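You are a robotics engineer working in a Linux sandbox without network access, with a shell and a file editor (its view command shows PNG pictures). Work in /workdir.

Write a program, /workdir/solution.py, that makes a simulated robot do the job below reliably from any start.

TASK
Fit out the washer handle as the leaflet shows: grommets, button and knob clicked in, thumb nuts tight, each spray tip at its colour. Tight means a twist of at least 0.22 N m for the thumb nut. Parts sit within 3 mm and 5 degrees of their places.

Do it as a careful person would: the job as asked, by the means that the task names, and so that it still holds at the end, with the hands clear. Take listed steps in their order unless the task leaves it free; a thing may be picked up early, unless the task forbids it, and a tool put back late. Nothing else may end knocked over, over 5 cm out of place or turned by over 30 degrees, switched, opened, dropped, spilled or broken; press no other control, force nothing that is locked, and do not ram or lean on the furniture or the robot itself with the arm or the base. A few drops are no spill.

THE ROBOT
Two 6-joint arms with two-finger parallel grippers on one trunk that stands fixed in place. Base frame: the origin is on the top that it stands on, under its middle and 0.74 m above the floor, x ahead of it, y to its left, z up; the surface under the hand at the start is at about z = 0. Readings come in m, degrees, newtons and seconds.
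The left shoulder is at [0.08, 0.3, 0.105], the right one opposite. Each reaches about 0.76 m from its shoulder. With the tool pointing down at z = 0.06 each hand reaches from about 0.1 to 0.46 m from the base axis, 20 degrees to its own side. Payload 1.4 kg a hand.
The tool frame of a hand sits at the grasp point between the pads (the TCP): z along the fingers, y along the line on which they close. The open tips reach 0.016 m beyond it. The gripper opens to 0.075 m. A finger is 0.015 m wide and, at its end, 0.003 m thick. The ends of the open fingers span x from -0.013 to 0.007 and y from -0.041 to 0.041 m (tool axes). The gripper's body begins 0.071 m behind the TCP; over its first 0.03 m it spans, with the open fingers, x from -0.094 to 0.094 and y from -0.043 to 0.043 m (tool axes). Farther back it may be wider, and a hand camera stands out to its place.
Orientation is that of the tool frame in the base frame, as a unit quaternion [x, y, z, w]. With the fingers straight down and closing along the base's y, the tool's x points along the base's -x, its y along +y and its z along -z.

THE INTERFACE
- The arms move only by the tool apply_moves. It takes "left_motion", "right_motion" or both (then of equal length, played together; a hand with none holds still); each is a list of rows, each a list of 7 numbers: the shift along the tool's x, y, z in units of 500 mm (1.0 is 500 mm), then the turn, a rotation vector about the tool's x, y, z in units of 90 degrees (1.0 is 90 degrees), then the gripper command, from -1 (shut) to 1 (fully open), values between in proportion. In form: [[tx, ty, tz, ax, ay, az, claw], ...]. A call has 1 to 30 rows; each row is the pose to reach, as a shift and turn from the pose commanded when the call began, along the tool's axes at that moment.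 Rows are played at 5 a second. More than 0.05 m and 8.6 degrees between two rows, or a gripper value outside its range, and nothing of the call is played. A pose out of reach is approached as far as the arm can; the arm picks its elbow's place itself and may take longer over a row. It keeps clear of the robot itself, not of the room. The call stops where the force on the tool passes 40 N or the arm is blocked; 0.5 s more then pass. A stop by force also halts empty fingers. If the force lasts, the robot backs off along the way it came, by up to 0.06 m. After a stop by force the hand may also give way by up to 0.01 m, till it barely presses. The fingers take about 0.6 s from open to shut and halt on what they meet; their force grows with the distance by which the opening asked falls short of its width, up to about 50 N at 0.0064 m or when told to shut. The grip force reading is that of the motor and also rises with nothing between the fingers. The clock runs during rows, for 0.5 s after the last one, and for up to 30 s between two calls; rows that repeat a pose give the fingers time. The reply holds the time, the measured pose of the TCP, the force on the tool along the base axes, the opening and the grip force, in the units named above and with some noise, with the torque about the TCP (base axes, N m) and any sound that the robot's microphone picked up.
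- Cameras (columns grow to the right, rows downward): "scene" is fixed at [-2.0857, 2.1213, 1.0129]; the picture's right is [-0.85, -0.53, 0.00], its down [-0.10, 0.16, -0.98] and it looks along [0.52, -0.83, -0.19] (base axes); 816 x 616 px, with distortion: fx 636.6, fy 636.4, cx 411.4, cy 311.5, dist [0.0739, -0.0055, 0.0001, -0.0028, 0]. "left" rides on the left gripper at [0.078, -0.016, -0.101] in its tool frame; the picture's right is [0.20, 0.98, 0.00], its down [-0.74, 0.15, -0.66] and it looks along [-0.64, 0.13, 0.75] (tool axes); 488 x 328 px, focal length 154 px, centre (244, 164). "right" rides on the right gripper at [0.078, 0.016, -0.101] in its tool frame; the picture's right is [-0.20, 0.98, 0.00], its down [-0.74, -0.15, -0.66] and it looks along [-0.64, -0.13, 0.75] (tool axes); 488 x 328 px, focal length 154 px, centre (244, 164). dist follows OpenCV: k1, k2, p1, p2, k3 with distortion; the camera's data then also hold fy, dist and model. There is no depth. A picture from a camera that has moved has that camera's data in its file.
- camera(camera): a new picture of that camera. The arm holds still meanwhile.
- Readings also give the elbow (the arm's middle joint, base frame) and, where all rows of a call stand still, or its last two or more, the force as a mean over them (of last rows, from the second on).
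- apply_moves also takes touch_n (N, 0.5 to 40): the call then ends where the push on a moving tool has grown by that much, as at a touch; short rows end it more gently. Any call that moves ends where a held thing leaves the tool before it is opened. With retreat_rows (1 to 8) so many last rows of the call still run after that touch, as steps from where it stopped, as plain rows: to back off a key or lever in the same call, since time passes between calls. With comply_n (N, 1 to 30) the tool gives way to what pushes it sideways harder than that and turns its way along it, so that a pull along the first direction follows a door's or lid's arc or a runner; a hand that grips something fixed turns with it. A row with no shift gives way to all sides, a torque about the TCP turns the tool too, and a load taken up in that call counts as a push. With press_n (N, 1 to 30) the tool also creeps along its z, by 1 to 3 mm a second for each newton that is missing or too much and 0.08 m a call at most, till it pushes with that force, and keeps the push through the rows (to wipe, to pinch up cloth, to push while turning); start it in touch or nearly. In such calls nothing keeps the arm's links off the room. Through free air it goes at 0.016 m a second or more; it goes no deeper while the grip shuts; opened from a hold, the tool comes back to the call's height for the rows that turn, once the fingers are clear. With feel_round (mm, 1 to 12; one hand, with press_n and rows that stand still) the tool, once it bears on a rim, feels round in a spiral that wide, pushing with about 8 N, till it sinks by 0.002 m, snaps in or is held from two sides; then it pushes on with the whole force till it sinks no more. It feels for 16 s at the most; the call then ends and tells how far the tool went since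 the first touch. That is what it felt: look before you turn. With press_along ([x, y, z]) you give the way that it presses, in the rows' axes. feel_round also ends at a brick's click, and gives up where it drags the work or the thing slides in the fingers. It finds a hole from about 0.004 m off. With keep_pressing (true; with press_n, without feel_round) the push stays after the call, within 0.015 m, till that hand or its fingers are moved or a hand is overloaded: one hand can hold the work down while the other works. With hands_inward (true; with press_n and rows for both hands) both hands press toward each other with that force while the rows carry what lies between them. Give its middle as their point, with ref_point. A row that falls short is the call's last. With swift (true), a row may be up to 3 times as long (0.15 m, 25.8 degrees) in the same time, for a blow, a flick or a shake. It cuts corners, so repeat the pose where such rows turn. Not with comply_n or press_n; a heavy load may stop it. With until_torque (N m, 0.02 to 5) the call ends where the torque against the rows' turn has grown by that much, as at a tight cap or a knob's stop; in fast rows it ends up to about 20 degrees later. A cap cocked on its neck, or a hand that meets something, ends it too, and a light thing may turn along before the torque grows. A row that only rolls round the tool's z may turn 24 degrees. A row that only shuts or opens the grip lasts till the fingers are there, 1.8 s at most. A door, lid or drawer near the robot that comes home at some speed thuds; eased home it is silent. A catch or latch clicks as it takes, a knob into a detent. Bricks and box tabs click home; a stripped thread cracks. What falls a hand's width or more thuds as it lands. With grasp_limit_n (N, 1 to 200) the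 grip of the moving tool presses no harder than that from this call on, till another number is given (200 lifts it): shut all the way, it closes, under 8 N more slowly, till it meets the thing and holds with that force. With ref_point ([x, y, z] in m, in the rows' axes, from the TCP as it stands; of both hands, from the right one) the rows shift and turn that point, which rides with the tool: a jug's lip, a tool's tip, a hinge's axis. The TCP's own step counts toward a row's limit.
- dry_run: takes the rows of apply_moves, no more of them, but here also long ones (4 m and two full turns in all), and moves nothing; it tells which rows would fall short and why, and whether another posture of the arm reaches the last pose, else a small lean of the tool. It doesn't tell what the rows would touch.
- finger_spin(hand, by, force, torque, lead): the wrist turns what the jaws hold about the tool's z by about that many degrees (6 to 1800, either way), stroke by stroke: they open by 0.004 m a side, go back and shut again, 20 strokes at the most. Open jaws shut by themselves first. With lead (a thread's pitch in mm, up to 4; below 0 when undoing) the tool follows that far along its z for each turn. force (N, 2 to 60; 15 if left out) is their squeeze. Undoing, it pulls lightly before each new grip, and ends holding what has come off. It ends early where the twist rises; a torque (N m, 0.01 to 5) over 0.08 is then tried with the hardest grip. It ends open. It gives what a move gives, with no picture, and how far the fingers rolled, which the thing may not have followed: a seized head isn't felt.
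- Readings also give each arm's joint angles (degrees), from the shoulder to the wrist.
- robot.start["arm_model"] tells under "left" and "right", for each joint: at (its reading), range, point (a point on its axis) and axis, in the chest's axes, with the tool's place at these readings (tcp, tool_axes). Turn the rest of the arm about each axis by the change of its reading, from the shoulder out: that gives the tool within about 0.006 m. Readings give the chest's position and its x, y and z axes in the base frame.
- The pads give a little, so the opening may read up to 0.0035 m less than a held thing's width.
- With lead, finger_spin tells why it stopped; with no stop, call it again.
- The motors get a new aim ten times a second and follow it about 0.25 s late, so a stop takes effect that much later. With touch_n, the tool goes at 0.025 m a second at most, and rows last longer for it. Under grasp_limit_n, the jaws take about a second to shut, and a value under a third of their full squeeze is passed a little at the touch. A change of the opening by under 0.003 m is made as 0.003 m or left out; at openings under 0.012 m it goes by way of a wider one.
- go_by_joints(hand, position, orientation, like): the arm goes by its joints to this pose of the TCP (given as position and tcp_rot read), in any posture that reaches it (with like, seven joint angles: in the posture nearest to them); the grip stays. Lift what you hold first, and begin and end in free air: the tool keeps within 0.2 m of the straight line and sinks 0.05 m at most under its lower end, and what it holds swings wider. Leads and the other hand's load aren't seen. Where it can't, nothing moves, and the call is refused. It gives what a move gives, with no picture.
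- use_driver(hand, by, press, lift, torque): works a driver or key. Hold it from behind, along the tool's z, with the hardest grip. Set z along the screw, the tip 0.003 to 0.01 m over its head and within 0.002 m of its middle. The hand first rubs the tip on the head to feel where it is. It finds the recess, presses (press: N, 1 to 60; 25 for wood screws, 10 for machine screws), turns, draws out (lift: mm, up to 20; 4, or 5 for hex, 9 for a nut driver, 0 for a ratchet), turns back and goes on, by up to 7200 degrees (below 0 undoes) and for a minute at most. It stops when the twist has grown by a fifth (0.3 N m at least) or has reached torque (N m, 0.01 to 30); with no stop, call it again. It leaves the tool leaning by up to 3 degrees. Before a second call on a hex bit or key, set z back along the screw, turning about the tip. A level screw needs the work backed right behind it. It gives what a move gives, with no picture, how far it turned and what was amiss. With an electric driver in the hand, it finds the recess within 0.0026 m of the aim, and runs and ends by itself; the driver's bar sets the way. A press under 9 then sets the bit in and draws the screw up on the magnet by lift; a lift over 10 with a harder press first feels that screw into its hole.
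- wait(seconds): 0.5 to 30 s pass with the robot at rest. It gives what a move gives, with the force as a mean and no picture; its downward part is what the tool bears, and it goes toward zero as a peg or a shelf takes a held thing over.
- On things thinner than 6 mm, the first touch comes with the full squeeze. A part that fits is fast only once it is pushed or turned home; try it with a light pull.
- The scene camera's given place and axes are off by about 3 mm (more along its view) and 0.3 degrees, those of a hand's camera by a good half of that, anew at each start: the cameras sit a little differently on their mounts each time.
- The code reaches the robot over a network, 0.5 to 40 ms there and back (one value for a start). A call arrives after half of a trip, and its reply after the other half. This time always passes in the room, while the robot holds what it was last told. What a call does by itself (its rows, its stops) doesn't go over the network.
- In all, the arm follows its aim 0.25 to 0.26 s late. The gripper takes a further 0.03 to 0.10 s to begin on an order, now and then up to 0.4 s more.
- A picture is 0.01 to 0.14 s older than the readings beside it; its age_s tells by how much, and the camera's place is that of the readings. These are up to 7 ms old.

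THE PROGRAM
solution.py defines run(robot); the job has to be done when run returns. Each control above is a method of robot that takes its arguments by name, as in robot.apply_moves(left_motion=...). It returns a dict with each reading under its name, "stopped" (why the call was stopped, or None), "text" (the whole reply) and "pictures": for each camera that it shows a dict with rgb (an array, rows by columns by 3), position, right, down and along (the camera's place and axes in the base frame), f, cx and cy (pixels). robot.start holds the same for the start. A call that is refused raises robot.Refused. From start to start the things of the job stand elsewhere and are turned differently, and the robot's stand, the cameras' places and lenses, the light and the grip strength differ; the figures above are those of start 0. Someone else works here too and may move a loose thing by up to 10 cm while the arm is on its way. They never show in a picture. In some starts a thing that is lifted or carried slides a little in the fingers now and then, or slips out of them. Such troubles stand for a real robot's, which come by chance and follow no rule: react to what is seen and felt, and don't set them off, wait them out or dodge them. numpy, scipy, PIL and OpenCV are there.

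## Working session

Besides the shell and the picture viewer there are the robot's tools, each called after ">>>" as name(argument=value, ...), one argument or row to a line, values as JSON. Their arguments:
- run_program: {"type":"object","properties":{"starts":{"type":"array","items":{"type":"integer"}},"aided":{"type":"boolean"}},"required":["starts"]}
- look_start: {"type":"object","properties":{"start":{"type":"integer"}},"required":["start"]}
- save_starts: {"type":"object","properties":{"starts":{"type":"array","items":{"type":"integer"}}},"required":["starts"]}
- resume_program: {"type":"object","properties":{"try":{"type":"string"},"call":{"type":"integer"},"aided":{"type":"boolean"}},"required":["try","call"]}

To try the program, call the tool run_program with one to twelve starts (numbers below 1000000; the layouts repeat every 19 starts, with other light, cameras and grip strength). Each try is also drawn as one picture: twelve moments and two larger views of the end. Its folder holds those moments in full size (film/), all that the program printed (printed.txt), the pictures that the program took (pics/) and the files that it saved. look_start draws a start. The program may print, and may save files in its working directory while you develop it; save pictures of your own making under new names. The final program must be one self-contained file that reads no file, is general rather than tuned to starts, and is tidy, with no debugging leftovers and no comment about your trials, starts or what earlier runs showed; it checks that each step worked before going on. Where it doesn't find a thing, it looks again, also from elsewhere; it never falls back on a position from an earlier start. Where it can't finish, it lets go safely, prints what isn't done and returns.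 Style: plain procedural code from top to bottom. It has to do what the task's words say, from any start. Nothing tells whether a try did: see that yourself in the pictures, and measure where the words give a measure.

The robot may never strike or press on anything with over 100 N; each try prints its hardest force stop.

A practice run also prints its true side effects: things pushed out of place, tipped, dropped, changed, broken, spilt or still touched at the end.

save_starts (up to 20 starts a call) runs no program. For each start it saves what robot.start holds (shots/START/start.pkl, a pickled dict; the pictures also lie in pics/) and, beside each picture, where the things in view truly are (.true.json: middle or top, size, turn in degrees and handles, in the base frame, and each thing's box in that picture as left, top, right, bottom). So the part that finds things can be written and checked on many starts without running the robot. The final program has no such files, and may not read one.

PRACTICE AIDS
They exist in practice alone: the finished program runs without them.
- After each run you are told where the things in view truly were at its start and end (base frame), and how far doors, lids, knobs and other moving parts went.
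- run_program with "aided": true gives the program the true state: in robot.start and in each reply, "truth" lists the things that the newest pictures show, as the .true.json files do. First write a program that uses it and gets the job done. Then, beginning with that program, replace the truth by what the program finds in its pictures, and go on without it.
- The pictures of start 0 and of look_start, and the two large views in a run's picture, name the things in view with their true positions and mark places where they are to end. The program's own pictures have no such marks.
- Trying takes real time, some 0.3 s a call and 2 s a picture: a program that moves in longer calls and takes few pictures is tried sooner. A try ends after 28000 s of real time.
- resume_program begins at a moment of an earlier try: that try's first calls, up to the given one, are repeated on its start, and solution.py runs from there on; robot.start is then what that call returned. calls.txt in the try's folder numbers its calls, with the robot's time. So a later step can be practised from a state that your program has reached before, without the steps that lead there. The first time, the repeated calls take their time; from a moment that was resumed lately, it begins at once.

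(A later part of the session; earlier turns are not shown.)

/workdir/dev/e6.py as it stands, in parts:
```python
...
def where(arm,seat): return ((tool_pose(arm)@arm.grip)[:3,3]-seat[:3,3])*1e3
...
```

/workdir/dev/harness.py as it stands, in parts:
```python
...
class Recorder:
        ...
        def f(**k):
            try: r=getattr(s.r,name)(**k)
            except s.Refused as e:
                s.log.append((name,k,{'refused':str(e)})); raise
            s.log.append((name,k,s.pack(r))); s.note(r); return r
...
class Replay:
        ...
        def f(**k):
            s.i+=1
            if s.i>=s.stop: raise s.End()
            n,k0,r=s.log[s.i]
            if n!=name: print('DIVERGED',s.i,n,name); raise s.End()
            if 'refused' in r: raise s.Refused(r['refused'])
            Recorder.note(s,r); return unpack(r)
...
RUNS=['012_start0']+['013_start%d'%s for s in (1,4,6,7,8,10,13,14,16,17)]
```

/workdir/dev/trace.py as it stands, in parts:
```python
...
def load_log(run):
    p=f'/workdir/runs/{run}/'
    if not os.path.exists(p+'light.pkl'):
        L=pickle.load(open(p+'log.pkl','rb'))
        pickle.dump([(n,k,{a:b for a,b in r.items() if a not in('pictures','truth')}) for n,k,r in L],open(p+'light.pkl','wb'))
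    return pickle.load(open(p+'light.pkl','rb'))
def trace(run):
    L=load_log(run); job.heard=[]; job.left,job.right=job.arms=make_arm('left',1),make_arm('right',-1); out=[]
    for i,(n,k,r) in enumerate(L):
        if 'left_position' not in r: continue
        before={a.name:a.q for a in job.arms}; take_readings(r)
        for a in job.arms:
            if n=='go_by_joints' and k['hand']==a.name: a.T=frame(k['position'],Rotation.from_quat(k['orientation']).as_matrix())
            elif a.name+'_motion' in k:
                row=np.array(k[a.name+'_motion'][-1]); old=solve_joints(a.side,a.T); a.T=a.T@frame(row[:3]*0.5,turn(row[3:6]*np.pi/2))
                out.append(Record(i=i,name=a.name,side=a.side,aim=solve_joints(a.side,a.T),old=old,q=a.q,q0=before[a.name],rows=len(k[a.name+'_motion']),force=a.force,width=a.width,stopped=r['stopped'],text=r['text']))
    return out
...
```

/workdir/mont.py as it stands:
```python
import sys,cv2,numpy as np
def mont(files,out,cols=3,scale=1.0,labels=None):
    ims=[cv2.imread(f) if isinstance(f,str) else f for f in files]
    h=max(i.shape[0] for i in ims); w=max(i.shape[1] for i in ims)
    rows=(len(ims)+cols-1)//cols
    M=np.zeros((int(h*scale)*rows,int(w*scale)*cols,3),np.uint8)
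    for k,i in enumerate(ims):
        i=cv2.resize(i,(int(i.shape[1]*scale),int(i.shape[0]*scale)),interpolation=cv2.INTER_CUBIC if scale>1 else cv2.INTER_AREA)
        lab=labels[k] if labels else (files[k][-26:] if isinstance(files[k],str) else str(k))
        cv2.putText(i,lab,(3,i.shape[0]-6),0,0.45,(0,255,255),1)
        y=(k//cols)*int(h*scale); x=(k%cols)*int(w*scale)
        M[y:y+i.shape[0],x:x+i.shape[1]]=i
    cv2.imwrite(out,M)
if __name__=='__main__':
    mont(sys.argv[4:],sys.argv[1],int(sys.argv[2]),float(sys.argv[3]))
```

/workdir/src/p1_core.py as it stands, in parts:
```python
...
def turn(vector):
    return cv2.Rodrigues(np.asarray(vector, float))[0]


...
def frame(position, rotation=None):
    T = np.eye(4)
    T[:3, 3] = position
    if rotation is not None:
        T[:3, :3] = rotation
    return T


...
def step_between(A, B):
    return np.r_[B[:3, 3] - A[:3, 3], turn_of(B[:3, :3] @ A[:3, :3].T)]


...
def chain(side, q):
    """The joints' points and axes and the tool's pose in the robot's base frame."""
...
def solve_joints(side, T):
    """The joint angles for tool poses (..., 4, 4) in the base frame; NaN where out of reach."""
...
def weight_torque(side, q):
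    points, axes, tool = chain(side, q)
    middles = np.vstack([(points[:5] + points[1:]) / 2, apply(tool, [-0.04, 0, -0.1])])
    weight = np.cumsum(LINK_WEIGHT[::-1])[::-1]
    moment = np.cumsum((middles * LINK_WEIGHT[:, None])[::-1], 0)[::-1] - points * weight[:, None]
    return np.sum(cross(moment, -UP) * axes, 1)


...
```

```bash
cd /workdir/dev; cat > bias.py <<'E'
from trace import *
np.set_printoptions(precision=2,suppress=True,linewidth=220,floatmode='fixed')
def samples(run):
    L=load_log(run); S={'left':[],'right':[]}
    for o in trace(run):
        k=L[o.i][1]; rows=np.array(k[o.name+'_motion'])
        if o.stopped or len(rows)<5 or np.isnan(o.old).any(): continue
        T0=chain(o.side,o.old)[2]; Q=np.array([solve_joints(o.side,T0@frame(r[:3]*.5,turn(r[3:6]*np.pi/2))) for r in rows])
        if abs(Q[-1]-Q[-2]).max()>1e-6 or chain(o.side,o.q)[2][2,3]<0.085: continue
        d=Q[-2]-Q[-4]; d1=Q[-2]-Q[-3]; way=np.where((abs(d)>1.5*DEG)&(d*d1>0),np.sign(d),0)
        S[o.name].append(np.r_[way,(o.aim-o.q)/DEG,weight_torque(o.side,o.q),o.q/DEG])
    return {k:np.array(v) for k,v in S.items()}
if __name__=='__main__':
  for run in ['018_start5','018_start9']+RUNS:
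    for name,A in samples(run).items():
        b=[];f=[];sd=[]
        for j in range(6):
            p,n=A[A[:,j]>0,6+j],A[A[:,j]<0,6+j]
            if len(p) and len(n): b.append((np.median(p)+np.median(n))/2); f.append((np.median(p)-np.median(n))/2); sd.append(1.48*np.median(abs(np.r_[p-np.median(p),n-np.median(n)])))
            else: b.append(np.nan); f.append(np.nan); sd.append(np.nan)
        print(run,name[0],len(A),'b',np.array(b),'f',np.array(f),'sd',np.array(sd))
E
python bias.py
```

```text
018_start5 l 74 b [ 0.04  0.43 -0.06 -0.18 -0.14 -0.13] f [0.02 0.98 0.91 0.63 0.59 0.87] sd [0.26 0.57 0.38 0.39 0.13 0.18]
018_start5 r 112 b [-0.07 -0.18 -0.09 -0.12  0.00  0.03] f [0.24 0.95 0.99 0.84 0.71 0.67] sd [0.30 0.46 0.39 0.36 0.07 0.12]
018_start9 l 71 b [-0.12 -0.01 -0.26  0.12   nan -0.05] f [0.39 0.78 0.57 0.64  nan 0.75] sd [0.14 0.35 0.63 0.51  nan 0.22]
018_start9 r 100 b [-0.01 -0.03 -0.35 -0.03  0.09 -0.02] f [-0.06  0.96  1.09  0.75  0.67  0.78] sd [0.19 0.45 0.68 0.37 0.18 0.23]
012_start0 l 22 b [ 0.10  0.49 -0.32  0.23  0.07  0.05] f [0.12 0.91 0.83 1.10 0.76 0.68] sd [0.27 0.00 0.38 0.06 0.02 0.16]
012_start0 r 18 b [-0.12  0.02  0.31   nan   nan -0.11] f [0.04 0.71 0.24  nan  nan 0.59] sd [0.24 0.17 0.47  nan  nan 0.37]
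013_start1 l 17 b [ 0.01  0.04 -0.14   nan   nan  0.04] f [0.24 0.84 0.75  nan  nan 0.70] sd [0.16 0.11 0.05  nan  nan 0.03]
013_start1 r 19 b [-0.13 -0.00 -0.25 -0.22 -0.04  0.02] f [0.03 0.71 0.82 0.68 0.89 0.57] sd [0.00 0.21 0.05 0.03 0.10 0.15]
013_start4 l 18 b [ 0.11 -0.06 -0.05 -0.15 -0.02 -0.10] f [0.12 0.63 0.79 0.59 0.61 0.66] sd [0.06 0.10 0.02 0.20 0.37 0.08]
013_start4 r 16 b [-0.04 -0.17   nan -0.24   nan   nan] f [0.20 1.03  nan 0.58  nan  nan] sd [0.15 0.00  nan 0.10  nan  nan]
013_start6 l 18 b [ 0.37 -0.08 -0.36 -0.07   nan  0.04] f [0.11 0.53 1.18 0.80  nan 0.60] sd [0.00 0.17 0.44 0.26  nan 0.00]
013_start6 r 15 b [-0.10  0.18  0.04   nan  0.36 -0.10] f [0.02 0.96 0.73  nan 0.90 0.60] sd [0.32 0.40 0.27  nan 0.44 0.43]
013_start7 l 19 b [0.05  nan  nan 0.08  nan 0.12] f [0.09  nan  nan 0.93  nan 0.66] sd [0.26  nan  nan 0.42  nan 0.06]
013_start7 r 14 b [ 0.26 -0.03 -0.16 -0.32   nan -0.14] f [-0.09  0.45  0.62  0.70   nan  0.68] sd [0.00 0.20 0.21 0.11  nan 0.52]
013_start8 l 21 b [ 0.08  0.16   nan -0.26   nan -0.16] f [0.21 0.73  nan 0.79  nan 0.72] sd [0.10 0.24  nan 0.22  nan 0.18]
013_start8 r 19 b [ 0.13   nan -0.02   nan -0.08 -0.13] f [0.25  nan 1.14  nan 0.82 0.60] sd [0.27  nan 0.05  nan 0.11 0.04]
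013_start10 l 17 b [-0.08  0.03  0.29 -0.30   nan  0.05] f [0.10 1.04 1.16 0.89  nan 0.57] sd [0.76 0.31 0.29 0.00  nan 0.09]
013_start10 r 15 b [ 0.06 -0.24  0.72  0.14  0.15  0.12] f [ 0.29  0.60 -0.25  0.54  0.67  0.65] sd [0.31 0.23 0.01 0.24 0.05 0.40]
013_start13 l 18 b [ 0.08  0.40 -0.17  0.20 -0.01  0.12] f [0.07 1.13 0.97 1.12 0.68 0.74] sd [0.01 0.18 0.21 0.23 0.07 0.16]
013_start13 r 15 b [ 0.21  0.38 -0.57  0.02   nan   nan] f [0.13 1.05 1.22 0.75  nan  nan] sd [0.03 0.64 0.19 0.07  nan  nan]
013_start14 l 18 b [-0.11 -0.68  0.20 -0.18   nan -0.20] f [-0.03  1.20  1.02  0.64   nan  0.65] sd [0.07 0.04 0.72 0.24  nan 0.68]
013_start14 r 19 b [ 0.18 -0.18  0.01   nan -0.05  0.08] f [0.10 0.69 0.89  nan 0.55 0.54] sd [0.12 0.36 0.26  nan 0.16 0.19]
013_start16 l 22 b [ 0.33 -0.06 -0.06 -0.21 -0.31 -0.21] f [0.31 0.94 0.97 0.76 0.96 0.99] sd [0.14 0.01 0.16 0.11 0.11 0.22]
013_start16 r 15 b [ 0.51 -0.19  0.46   nan   nan   nan] f [0.22 0.93 1.81  nan  nan  nan] sd [0.13 0.84 4.51  nan  nan  nan]
013_start17 l 17 b [-0.02  0.02 -0.18 -0.13   nan  0.09] f [0.14 0.91 1.03 0.89  nan 0.71] sd [0.13 0.00 0.29 0.05  nan 0.15]
013_start17 r 17 b [-0.18   nan -0.51   nan -0.02  0.02] f [0.07  nan 0.93  nan 0.66 0.51] sd [0.18  nan 0.24  nan 0.00 0.08]
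```

```bash
cd /workdir/dev; python trace.py 018_start5 2884 2901 2917 2926; python - <<'E'
from trace import *
import collections
L=load_log('018_start5')
C=collections.Counter()
for i,(n,k,r) in enumerate(L):
    for line in r.get('text','').split('\n'):
        key=re.sub(r'[-\d.]+','#',line)[:150]
        C[key]+=1
for k,v in C.most_common(): print(v,k)
print([i for i,(n,k,r) in enumerate(L) if n=='go_by_joints'])
E
```

```text
2884 r 2 q [ 76   8  38 -93  13  10] lead [ 0.07  0.04  0.02  0.01 -0.01  0.00] dq [-0.06  0.01 -0.01 -0.01  0.01 -0.00] F [-1 -2  0] 
2885 r 3 q [ 76   4  33 -83  13  10] lead [ 0.22 -0.80 -0.40  0.87 -0.03  0.06] dq [-0.30 -4.65 -5.74  9.73  0.10 -0.00] F [ 0  0 -3] 
2886 r 7 q [ 81  19  13 -64  16  28] lead [ 0.80  0.65 -0.52  0.32  0.04  0.32] dq [  5.39  15.53 -19.87  19.44   2.79  17.41] F [ 0 -6 -3] 
2888 r 15 q [ 77  19   8 -60  -7 -45] lead [ 0.29 -1.75 -0.59  0.70 -1.09 -0.99] dq [ -4.19  -0.17  -4.54   3.18 -23.49 -72.70] F [ 0  0 -4] 
2890 r 13 q [ 73  -1  41 -88  17  14] lead [ 0.20 -1.40  1.18 -1.17  0.05  0.34] dq [ -3.71 -19.59  32.89 -28.03  24.90  59.09] F [0 5 0] 
2892 r 4 q [  72    4   50 -103   19   14] lead [ 0.37  0.65  1.11 -1.59 -0.03  0.41] dq [ -1.04   4.46   8.49 -15.02   1.91   0.40] F [-1  0  3] 
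2893 r 2 q [  72    4   49 -104   19   14] lead [ 0.09 -1.02  0.05  0.22 -0.01 -0.10] dq [-0.09 -0.07 -0.05 -0.22  0.01  0.10] F [ 0  2 -3] 
2894 r 2 q [  72    4   49 -104   20   14] lead [ 0.08 -0.02 -0.02 -0.68  0.75  0.09] dq [-0.08  0.02  0.02 -0.19  0.97 -0.09] F [0 0 0] 
2895 r 2 q [  72    4   49 -104   20   15] lead [ 0.22 -0.02  0.03 -0.08 -0.19 -0.10] dq [-0.22  0.02 -0.03  0.08  0.19  0.10] F [-1 -2  0] 
2896 r 4 q [ 72  -2  44 -92  21  14] lead [ 0.09 -1.41 -0.67  1.11 -0.04  0.08] dq [-0.19 -6.03 -5.92 11.95  0.12 -0.01] F [-2  0 -3] 
2898 r 20 q [ 45  20   0 -41  32 -44] lead [ 0.12  0.27 -0.36  0.98  1.03 -1.50] dq [-26.18  22.62 -43.85  50.46  11.90 -58.80] F [-5 -3 -2] 
2899 r 14 q [ 27  41 -19 -23  41 -88] lead [-0.05 -0.05  2.38 -1.45  1.09 -0.76] dq [-18.16  20.21 -18.30  18.90   8.71 -43.30] F [1 0 2] 
2901 r 2 q [ 27  41 -19 -20  43 -87] lead [-0.04 -0.11  0.55 -0.16  1.06 -0.04] dq [-0.05  0.01 -0.36  2.03  1.38  0.11] F [-8 -3 -2] 
2917 r 3 q [ 28  40 -24 -16  39 -89] lead [-0.01 -1.99 -0.44  0.68 -0.01  0.02] dq [ 0.00 -0.49 -7.44  8.36  0.00 -0.01] F [ 0  0 -2] 
2919 r 19 q [ 62  11  -2 -38 -14 -42] lead [ 0.38 -1.61  1.58 -0.98 -0.70  0.35] dq [ 34.08 -29.04  21.25 -21.63 -53.02  46.51] F [2 6 3] 
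2921 r 9 q [ 40  27 -24 -15  19 -30] lead [ 0.22 -0.39  0.95 -0.16  0.65  0.26] dq [-21.99  15.83 -21.65  22.93  32.11  12.69] F [-6 -4 -4] 
2923 r 10 q [ 33  26 -10 -44  15   8] lead [-0.14 -2.56  2.28 -1.59 -0.41  0.77] dq [ -7.51  -0.67  13.93 -29.58  -3.61  38.01] F [4 3 1] 
2925 r 7 q [ 43  10   3 -50  18  -1] lead [ 0.64 -1.93  2.11 -1.64  0.18 -0.95] dq [  9.82 -16.61  12.84  -5.26   3.41  -9.10] F [3 2 2] 
2956 clock: #
2956 left_position: [#, #, #]
2956 left_tcp_rot: [#, #, #, #]
2956 left_ft_force: [#, #, #]
2956 left_torque: [#, #, #]
2956 left_gripper_width: #
2956 left_grip_force: #
2956 left_joint angles: [#, #, #, #, #, #, #]
2956 left_elbow: [#, #, #]
2956 right_position: [#, #, #]
2956 right_tcp_rot: [#, #, #, #]
2956 right_ft_force: [#, #, #]
2956 right_torque: [#, #, #]
2956 right_gripper_width: #
2956 right_grip_force: #
2956 right_joint angles: [#, #, #, #, #, #, #]
2956 right_elbow: [#, #, #]
2956 chest position: [#, #, #]
2956 chest axes: [[#, #, #], [#, #, #], [#, #, #]]
2096 stops so far: #
1748 right joints allow a turn about the tool's z of: [#, #]
1201 left joints allow a turn about the tool's z of: [#, #]
665 taken
599 left_mean force: [#, #, #]
599 right_mean force: [#, #, #]
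410 stops so far: #, the hardest at # N
3 heard: snap
2 stopped in row # (left hand): the force on the tool passed its limit at # N (the readings are from after the stop); the commanded pose is now the meas
1 stopped in row # (right hand): the arm was blocked (hand on something outside); the commanded pose is now the measured one
1 heard: thud
1 stopped in row # (right hand): the force on the tool passed its limit at # N (the readings are from after the stop); the commanded pose is now the mea
[1, 3, 570, 3113, 3538, 3596]
```

```bash
cd /workdir/dev; python - <<'E'
from trace import *
np.set_printoptions(precision=1,suppress=True,linewidth=220,floatmode='fixed')
for run in ('018_start5','018_start9'):
  O=trace(run); L=load_log(run); print(run,[(i,k['hand'][0]) for i,(n,k,r) in enumerate(L) if n=='go_by_joints'])
  for name in ('left','right'):
    A=np.array([np.r_[o.i,step_between(chain(o.side,o.q)[2],chain(o.side,o.aim)[2])*np.r_[[1e3]*3,[1/DEG]*3],(o.aim-o.q)/DEG] for o in O if o.name==name and o.rows>=4 and not o.stopped and not np.isnan(o.aim).any() and chain(o.side,o.q)[2][2,3]>0.07])
    for k in range(0,len(A),60): print(name[0],int(A[k,0]),np.median(A[k:k+60,1:7],0),np.median(A[k:k+60,7:],0))
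E
```

```text
018_start5 [(1, 'l'), (3, 'r'), (570, 'r'), (3113, 'l'), (3538, 'l'), (3596, 'r')]
l 2 [ 1.0 -0.2  1.3 -0.4 -0.2  0.2] [ 0.2 -0.5  0.3 -0.5 -0.3 -0.0]
l 254 [ 1.7 -0.1 -0.2  0.0 -0.3 -0.0] [ 0.2 -0.1  0.1 -0.5 -0.0 -0.1]
l 1166 [ 2.6 -0.3  1.4 -1.1 -0.2 -0.9] [ 1.0  0.7 -0.9  0.2 -1.4 -1.6]
l 1249 [ 2.6 -0.0  1.6 -1.1 -0.1 -0.6] [ 1.0  0.5 -0.8  0.3 -1.3 -1.4]
l 1708 [ 0.4  0.6 -1.8 -0.2 -0.0  0.2] [ 0.3 -0.6  0.8 -0.2 -0.1 -0.0]
l 2371 [ 1.1  0.3  0.5  0.1 -0.2 -0.4] [ 0.2  0.3 -0.4 -0.0  0.2 -0.6]
l 3424 [-0.7 -0.1  3.8 -0.2 -0.4 -0.4] [-0.0 -0.7 -0.6  0.5  0.4 -0.3]
r 4 [ 0.4  0.6  0.6  0.2 -0.3  0.1] [ 0.0 -0.4  0.5 -0.5 -0.0  0.0]
r 426 [ 0.2  0.5  0.0  0.2 -0.1  0.1] [ 0.1  0.5  0.5 -0.4  0.0  0.0]
r 667 [ 0.5  0.9  0.2  0.2  0.1 -0.0] [ 0.0  0.5  0.5 -0.5  0.0  0.0]
r 886 [ 0.9  0.9  0.4  0.2 -0.8 -0.6] [ 0.5  0.6 -0.8  0.5 -1.0 -0.9]
r 1554 [ 1.0  0.7  0.4  0.2 -0.8 -0.7] [ 0.5  0.4 -0.4  0.2 -1.3 -1.0]
r 1634 [ 0.5 -0.1  1.1  0.4 -0.6 -0.4] [-0.1 -0.1  0.7 -0.6  0.0 -0.3]
r 1990 [-1.4 -0.8  0.9  0.3  0.0 -0.0] [-0.1 -0.6  1.0 -0.6 -0.0  0.0]
r 2303 [-2.8 -0.9  0.8  0.2 -0.3  0.2] [ 0.0 -0.7  1.0 -0.6 -0.0  0.2]
r 3107 [-4.1  0.9  3.4 -0.1 -0.8  0.6] [ 0.5 -0.6  0.3  0.6 -0.6  0.4]
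018_start9 [(1, 'l'), (3, 'r'), (1605, 'r'), (1825, 'l'), (2033, 'l'), (2428, 'l'), (2502, 'r'), (2598, 'l')]
l 2 [ 1.1 -0.4 -1.4  0.3 -0.1  0.3] [ 0.3  0.8 -0.5 -0.2 -0.0  0.1]
l 448 [ 1.2 -0.5  3.9 -0.3 -0.3 -0.6] [ 0.3 -0.2 -1.1  0.5 -0.5 -0.8]
l 1054 [ 0.7  0.6  4.0 -0.1 -0.0 -0.8] [ 0.5  0.5 -1.2  0.6 -0.6 -1.3]
l 1143 [ 1.2  0.0  4.1 -0.1  0.4 -0.9] [ 0.5  0.7 -1.2  0.7 -0.7 -1.3]
l 1261 [ 0.8  0.6 -0.5  0.1  0.5 -1.3] [ 0.4  0.9 -1.0  0.7 -1.0 -1.5]
l 1359 [ 0.8 -0.0  0.8 -0.4  0.4 -1.4] [ 0.5  0.8 -1.1  1.0 -1.3 -1.6]
l 1804 [ 1.0 -0.4 -0.7  0.1  0.1 -0.0] [ 0.2  0.2 -0.0  0.2 -0.1 -0.1]
l 2542 [ 1.3 -0.3  0.6 -0.2 -0.2 -0.2] [ 0.0 -0.2 -0.2  0.3 -0.0 -0.4]
r 4 [ 0.1  0.3 -0.1  0.1 -0.2 -0.1] [ 0.0  0.2  0.4 -0.5 -0.1 -0.1]
r 377 [ 0.0  0.9  1.1  0.4 -0.3  0.1] [ 0.1  0.5  0.5 -0.6 -0.0 -0.0]
r 616 [-0.5  0.8  3.1 -0.1 -0.3  0.2] [ 0.1 -1.0  0.6 -0.3 -0.1 -0.1]
r 1462 [-1.7  0.6  1.3  0.2 -0.3  0.3] [ 0.1 -0.9  0.5  0.2 -0.1  0.0]
r 2092 [-7.4  2.9  1.9  0.0  0.4  0.7] [ 0.8 -0.8  0.5  0.5  0.0 -0.1]
r 2450 [-4.4  2.1  2.3 -0.2 -0.0  0.6] [ 0.7 -0.9  0.1  0.6 -0.3 -0.4]
r 3530 [-3.0  2.3  2.7  0.2  0.2  0.2] [ 0.7 -0.2 -0.3  0.5  0.3 -0.4]
```

```bash
cd /workdir/dev; cat > pv.py <<'E'
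from harness import *
import glob,re
def pics(run):
    F=[f for f in glob.glob(f'/workdir/runs/{run}/pics/*t.png')]
    return sorted(F,key=lambda f:(int(os.path.basename(f).split('_')[0]),f))[2:]
if __name__=='__main__':
    ims=[];L=[]
    for a in sys.argv[1:]:
        run,r=a.split(':'); lo,hi=map(int,r.split('-')); F=pics(run)
        for k in range(lo,hi+1):
            im=cv2.imread(F[k])[::-1,::-1]; im=im[40:220,124:364]; im=(255*(im/255)**0.6).astype('u1')
            ims.append(cv2.resize(im,None,fx=1.6,fy=1.6,interpolation=cv2.INTER_CUBIC)); L.append(f'{run[-1]} v{k}')
    mont(ims,'/tmp/m.png',4,labels=L)
E
python pv.py 018_start3:37-40 018_start3:104-107 018_start5:113-118 018_start5:329-332
```

```text
(no output)
```

View /tmp/m.png

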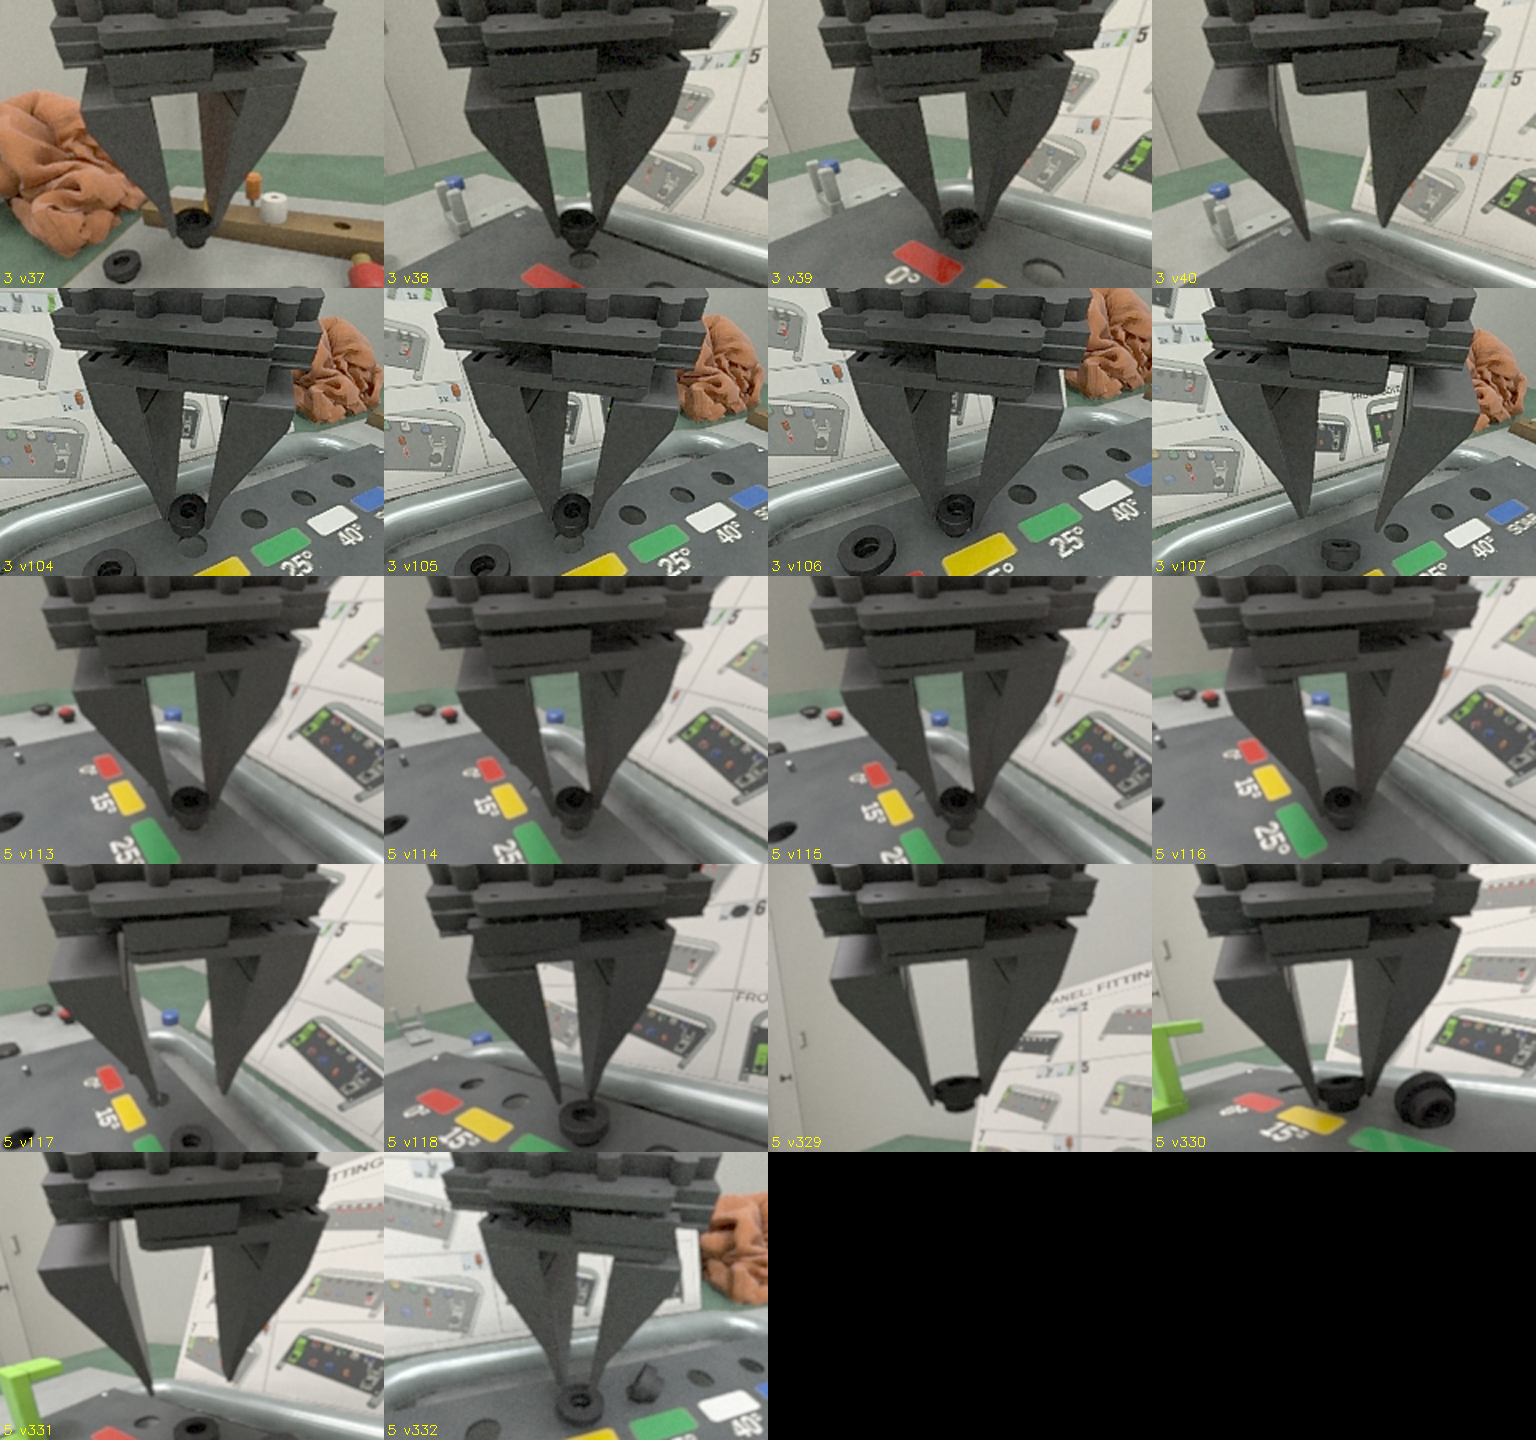

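```bash
cd /workdir/dev; python - <<'E'
from pv import *
ims=[];L=[]
for run,ks in (('018_start3',(103,104,105,106,107,108,152,153,154,155)),('018_start9',(139,140,141,142,143))):
    F=pics(run)
    for k in ks:
        im=cv2.imread(F[k])[::-1,::-1]; im=im[150:230,204:284]; im=(255*(im/255)**0.5).astype('u1')
        ims.append(cv2.resize(im,None,fx=3.75,fy=3.75,interpolation=cv2.INTER_CUBIC)); L.append(f'{run[-1]} v{k}')
mont(ims,'/tmp/m.png',5,labels=L)
E
```

```text
(no output)
```

View /tmp/m.png

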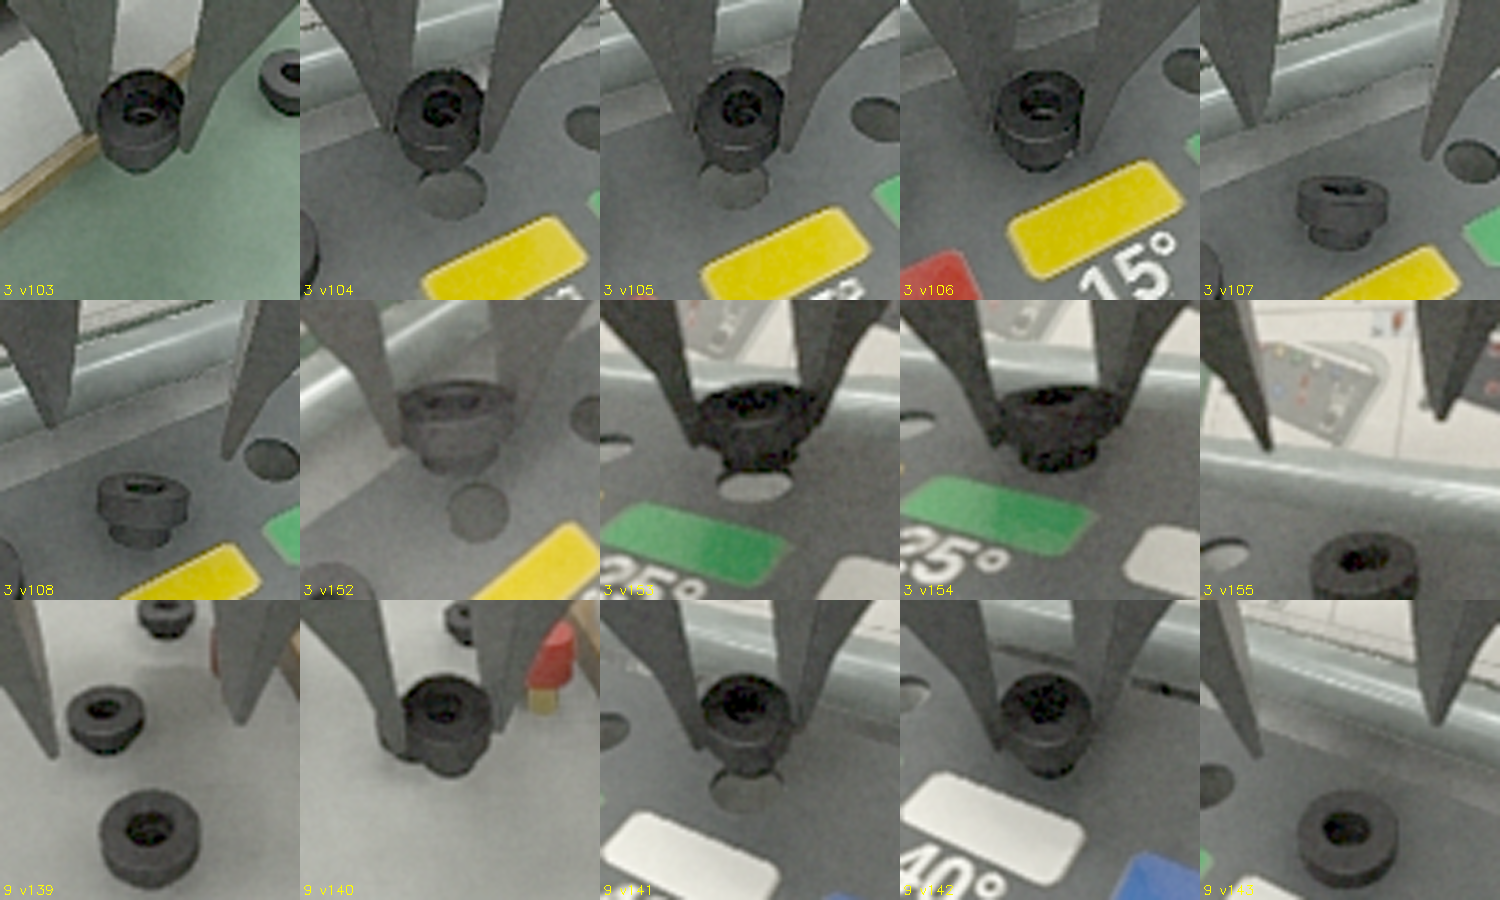

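```bash
cd /workdir/dev; python pv.py 018_start3:208-219
```

```text
(no output)
```

View /tmp/m.png

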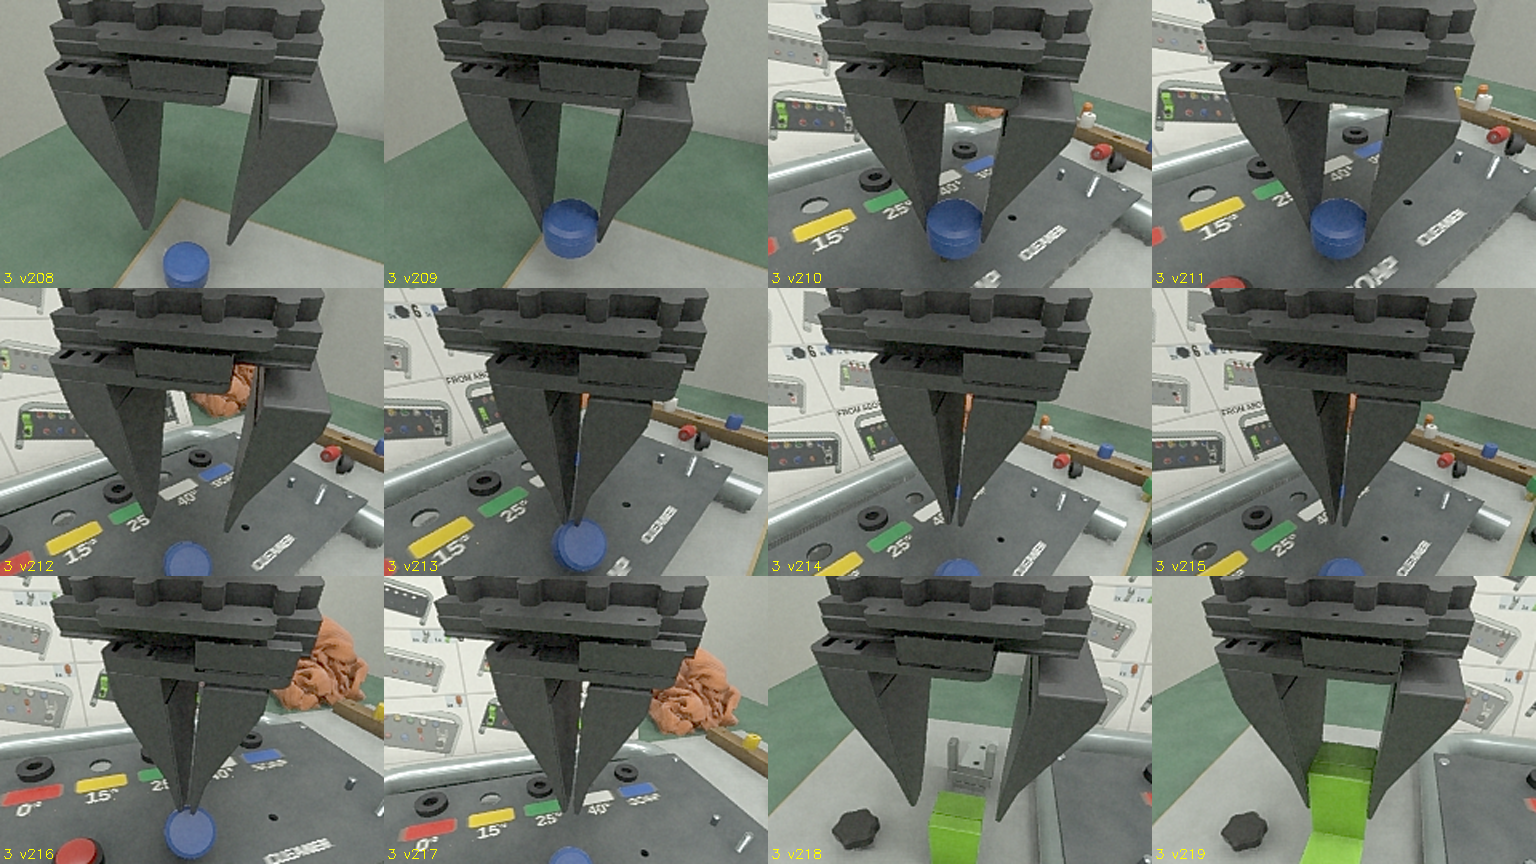

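```bash
cd /workdir
cd dev; python - <<'E'
from trace import *
for run in ('018_start5','018_start9'):
  L=load_log(run); last={}; D=[]
  for i,(n,k,r) in enumerate(L):
    for name in ('left','right'):
        if name+'_motion' in k:
            ask=(k[name+'_motion'][-1][6]+1)/2*75; w=r[name+'_gripper_width']*1e3
            if name in last and abs(ask-last[name])>4 and ask>1: D.append((name=='left',ask-last[name]>0,ask,w-ask,len(k[name+'_motion'])))
            last[name]=ask
  D=np.array(D)
  for l in (0,1):
    for o in (0,1):
        d=D[(D[:,0]==l)&(D[:,1]==o)]
        print(run,'left' if l else 'right','opening' if o else 'closing',len(d),np.percentile(d[:,3],[5,25,50,75,95]).round(2))
E
sed -n 1,6p ../runs/018_start9/calls.txt; grep -B1 -A1 go_by ../runs/018_start9/calls.txt | tail -12
```

```text
018_start5 right closing 5 [-0.68 -0.6  -0.3  -0.2  -0.12]
018_start5 right opening 102 [-0.4  -0.2   0.2   0.37  0.59]
018_start5 left closing 5 [-0.62 -0.3   0.3   0.5   0.82]
018_start5 left opening 71 [-0.4 -0.2 -0.1  0.2  0.4]
018_start9 right closing 2 [-0.97 -0.83 -0.65 -0.48 -0.34]
018_start9 right opening 60 [-0.6 -0.2 -0.1  0.2  0.5]
018_start9 left closing 5 [-0.8 -0.   0.3  0.3  0.3]
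018_start9 left opening 73 [-0.6  -0.3   0.    0.3   0.44]
1 0.8 s go_by_joints
2 3.1 s apply_moves
3 3.8 s go_by_joints
4 6.2 s apply_moves
5 8.9 s apply_moves
6 8.9 s camera
--
2427 3683.7 s apply_moves
2428 3684.5 s go_by_joints
2429 3685.4 s apply_moves
--
2501 3822.7 s apply_moves
2502 3823.4 s go_by_joints
2503 3824.3 s apply_moves
--
2597 4034.1 s apply_moves
2598 4034.8 s go_by_joints
2599 4035.8 s apply_moves
```

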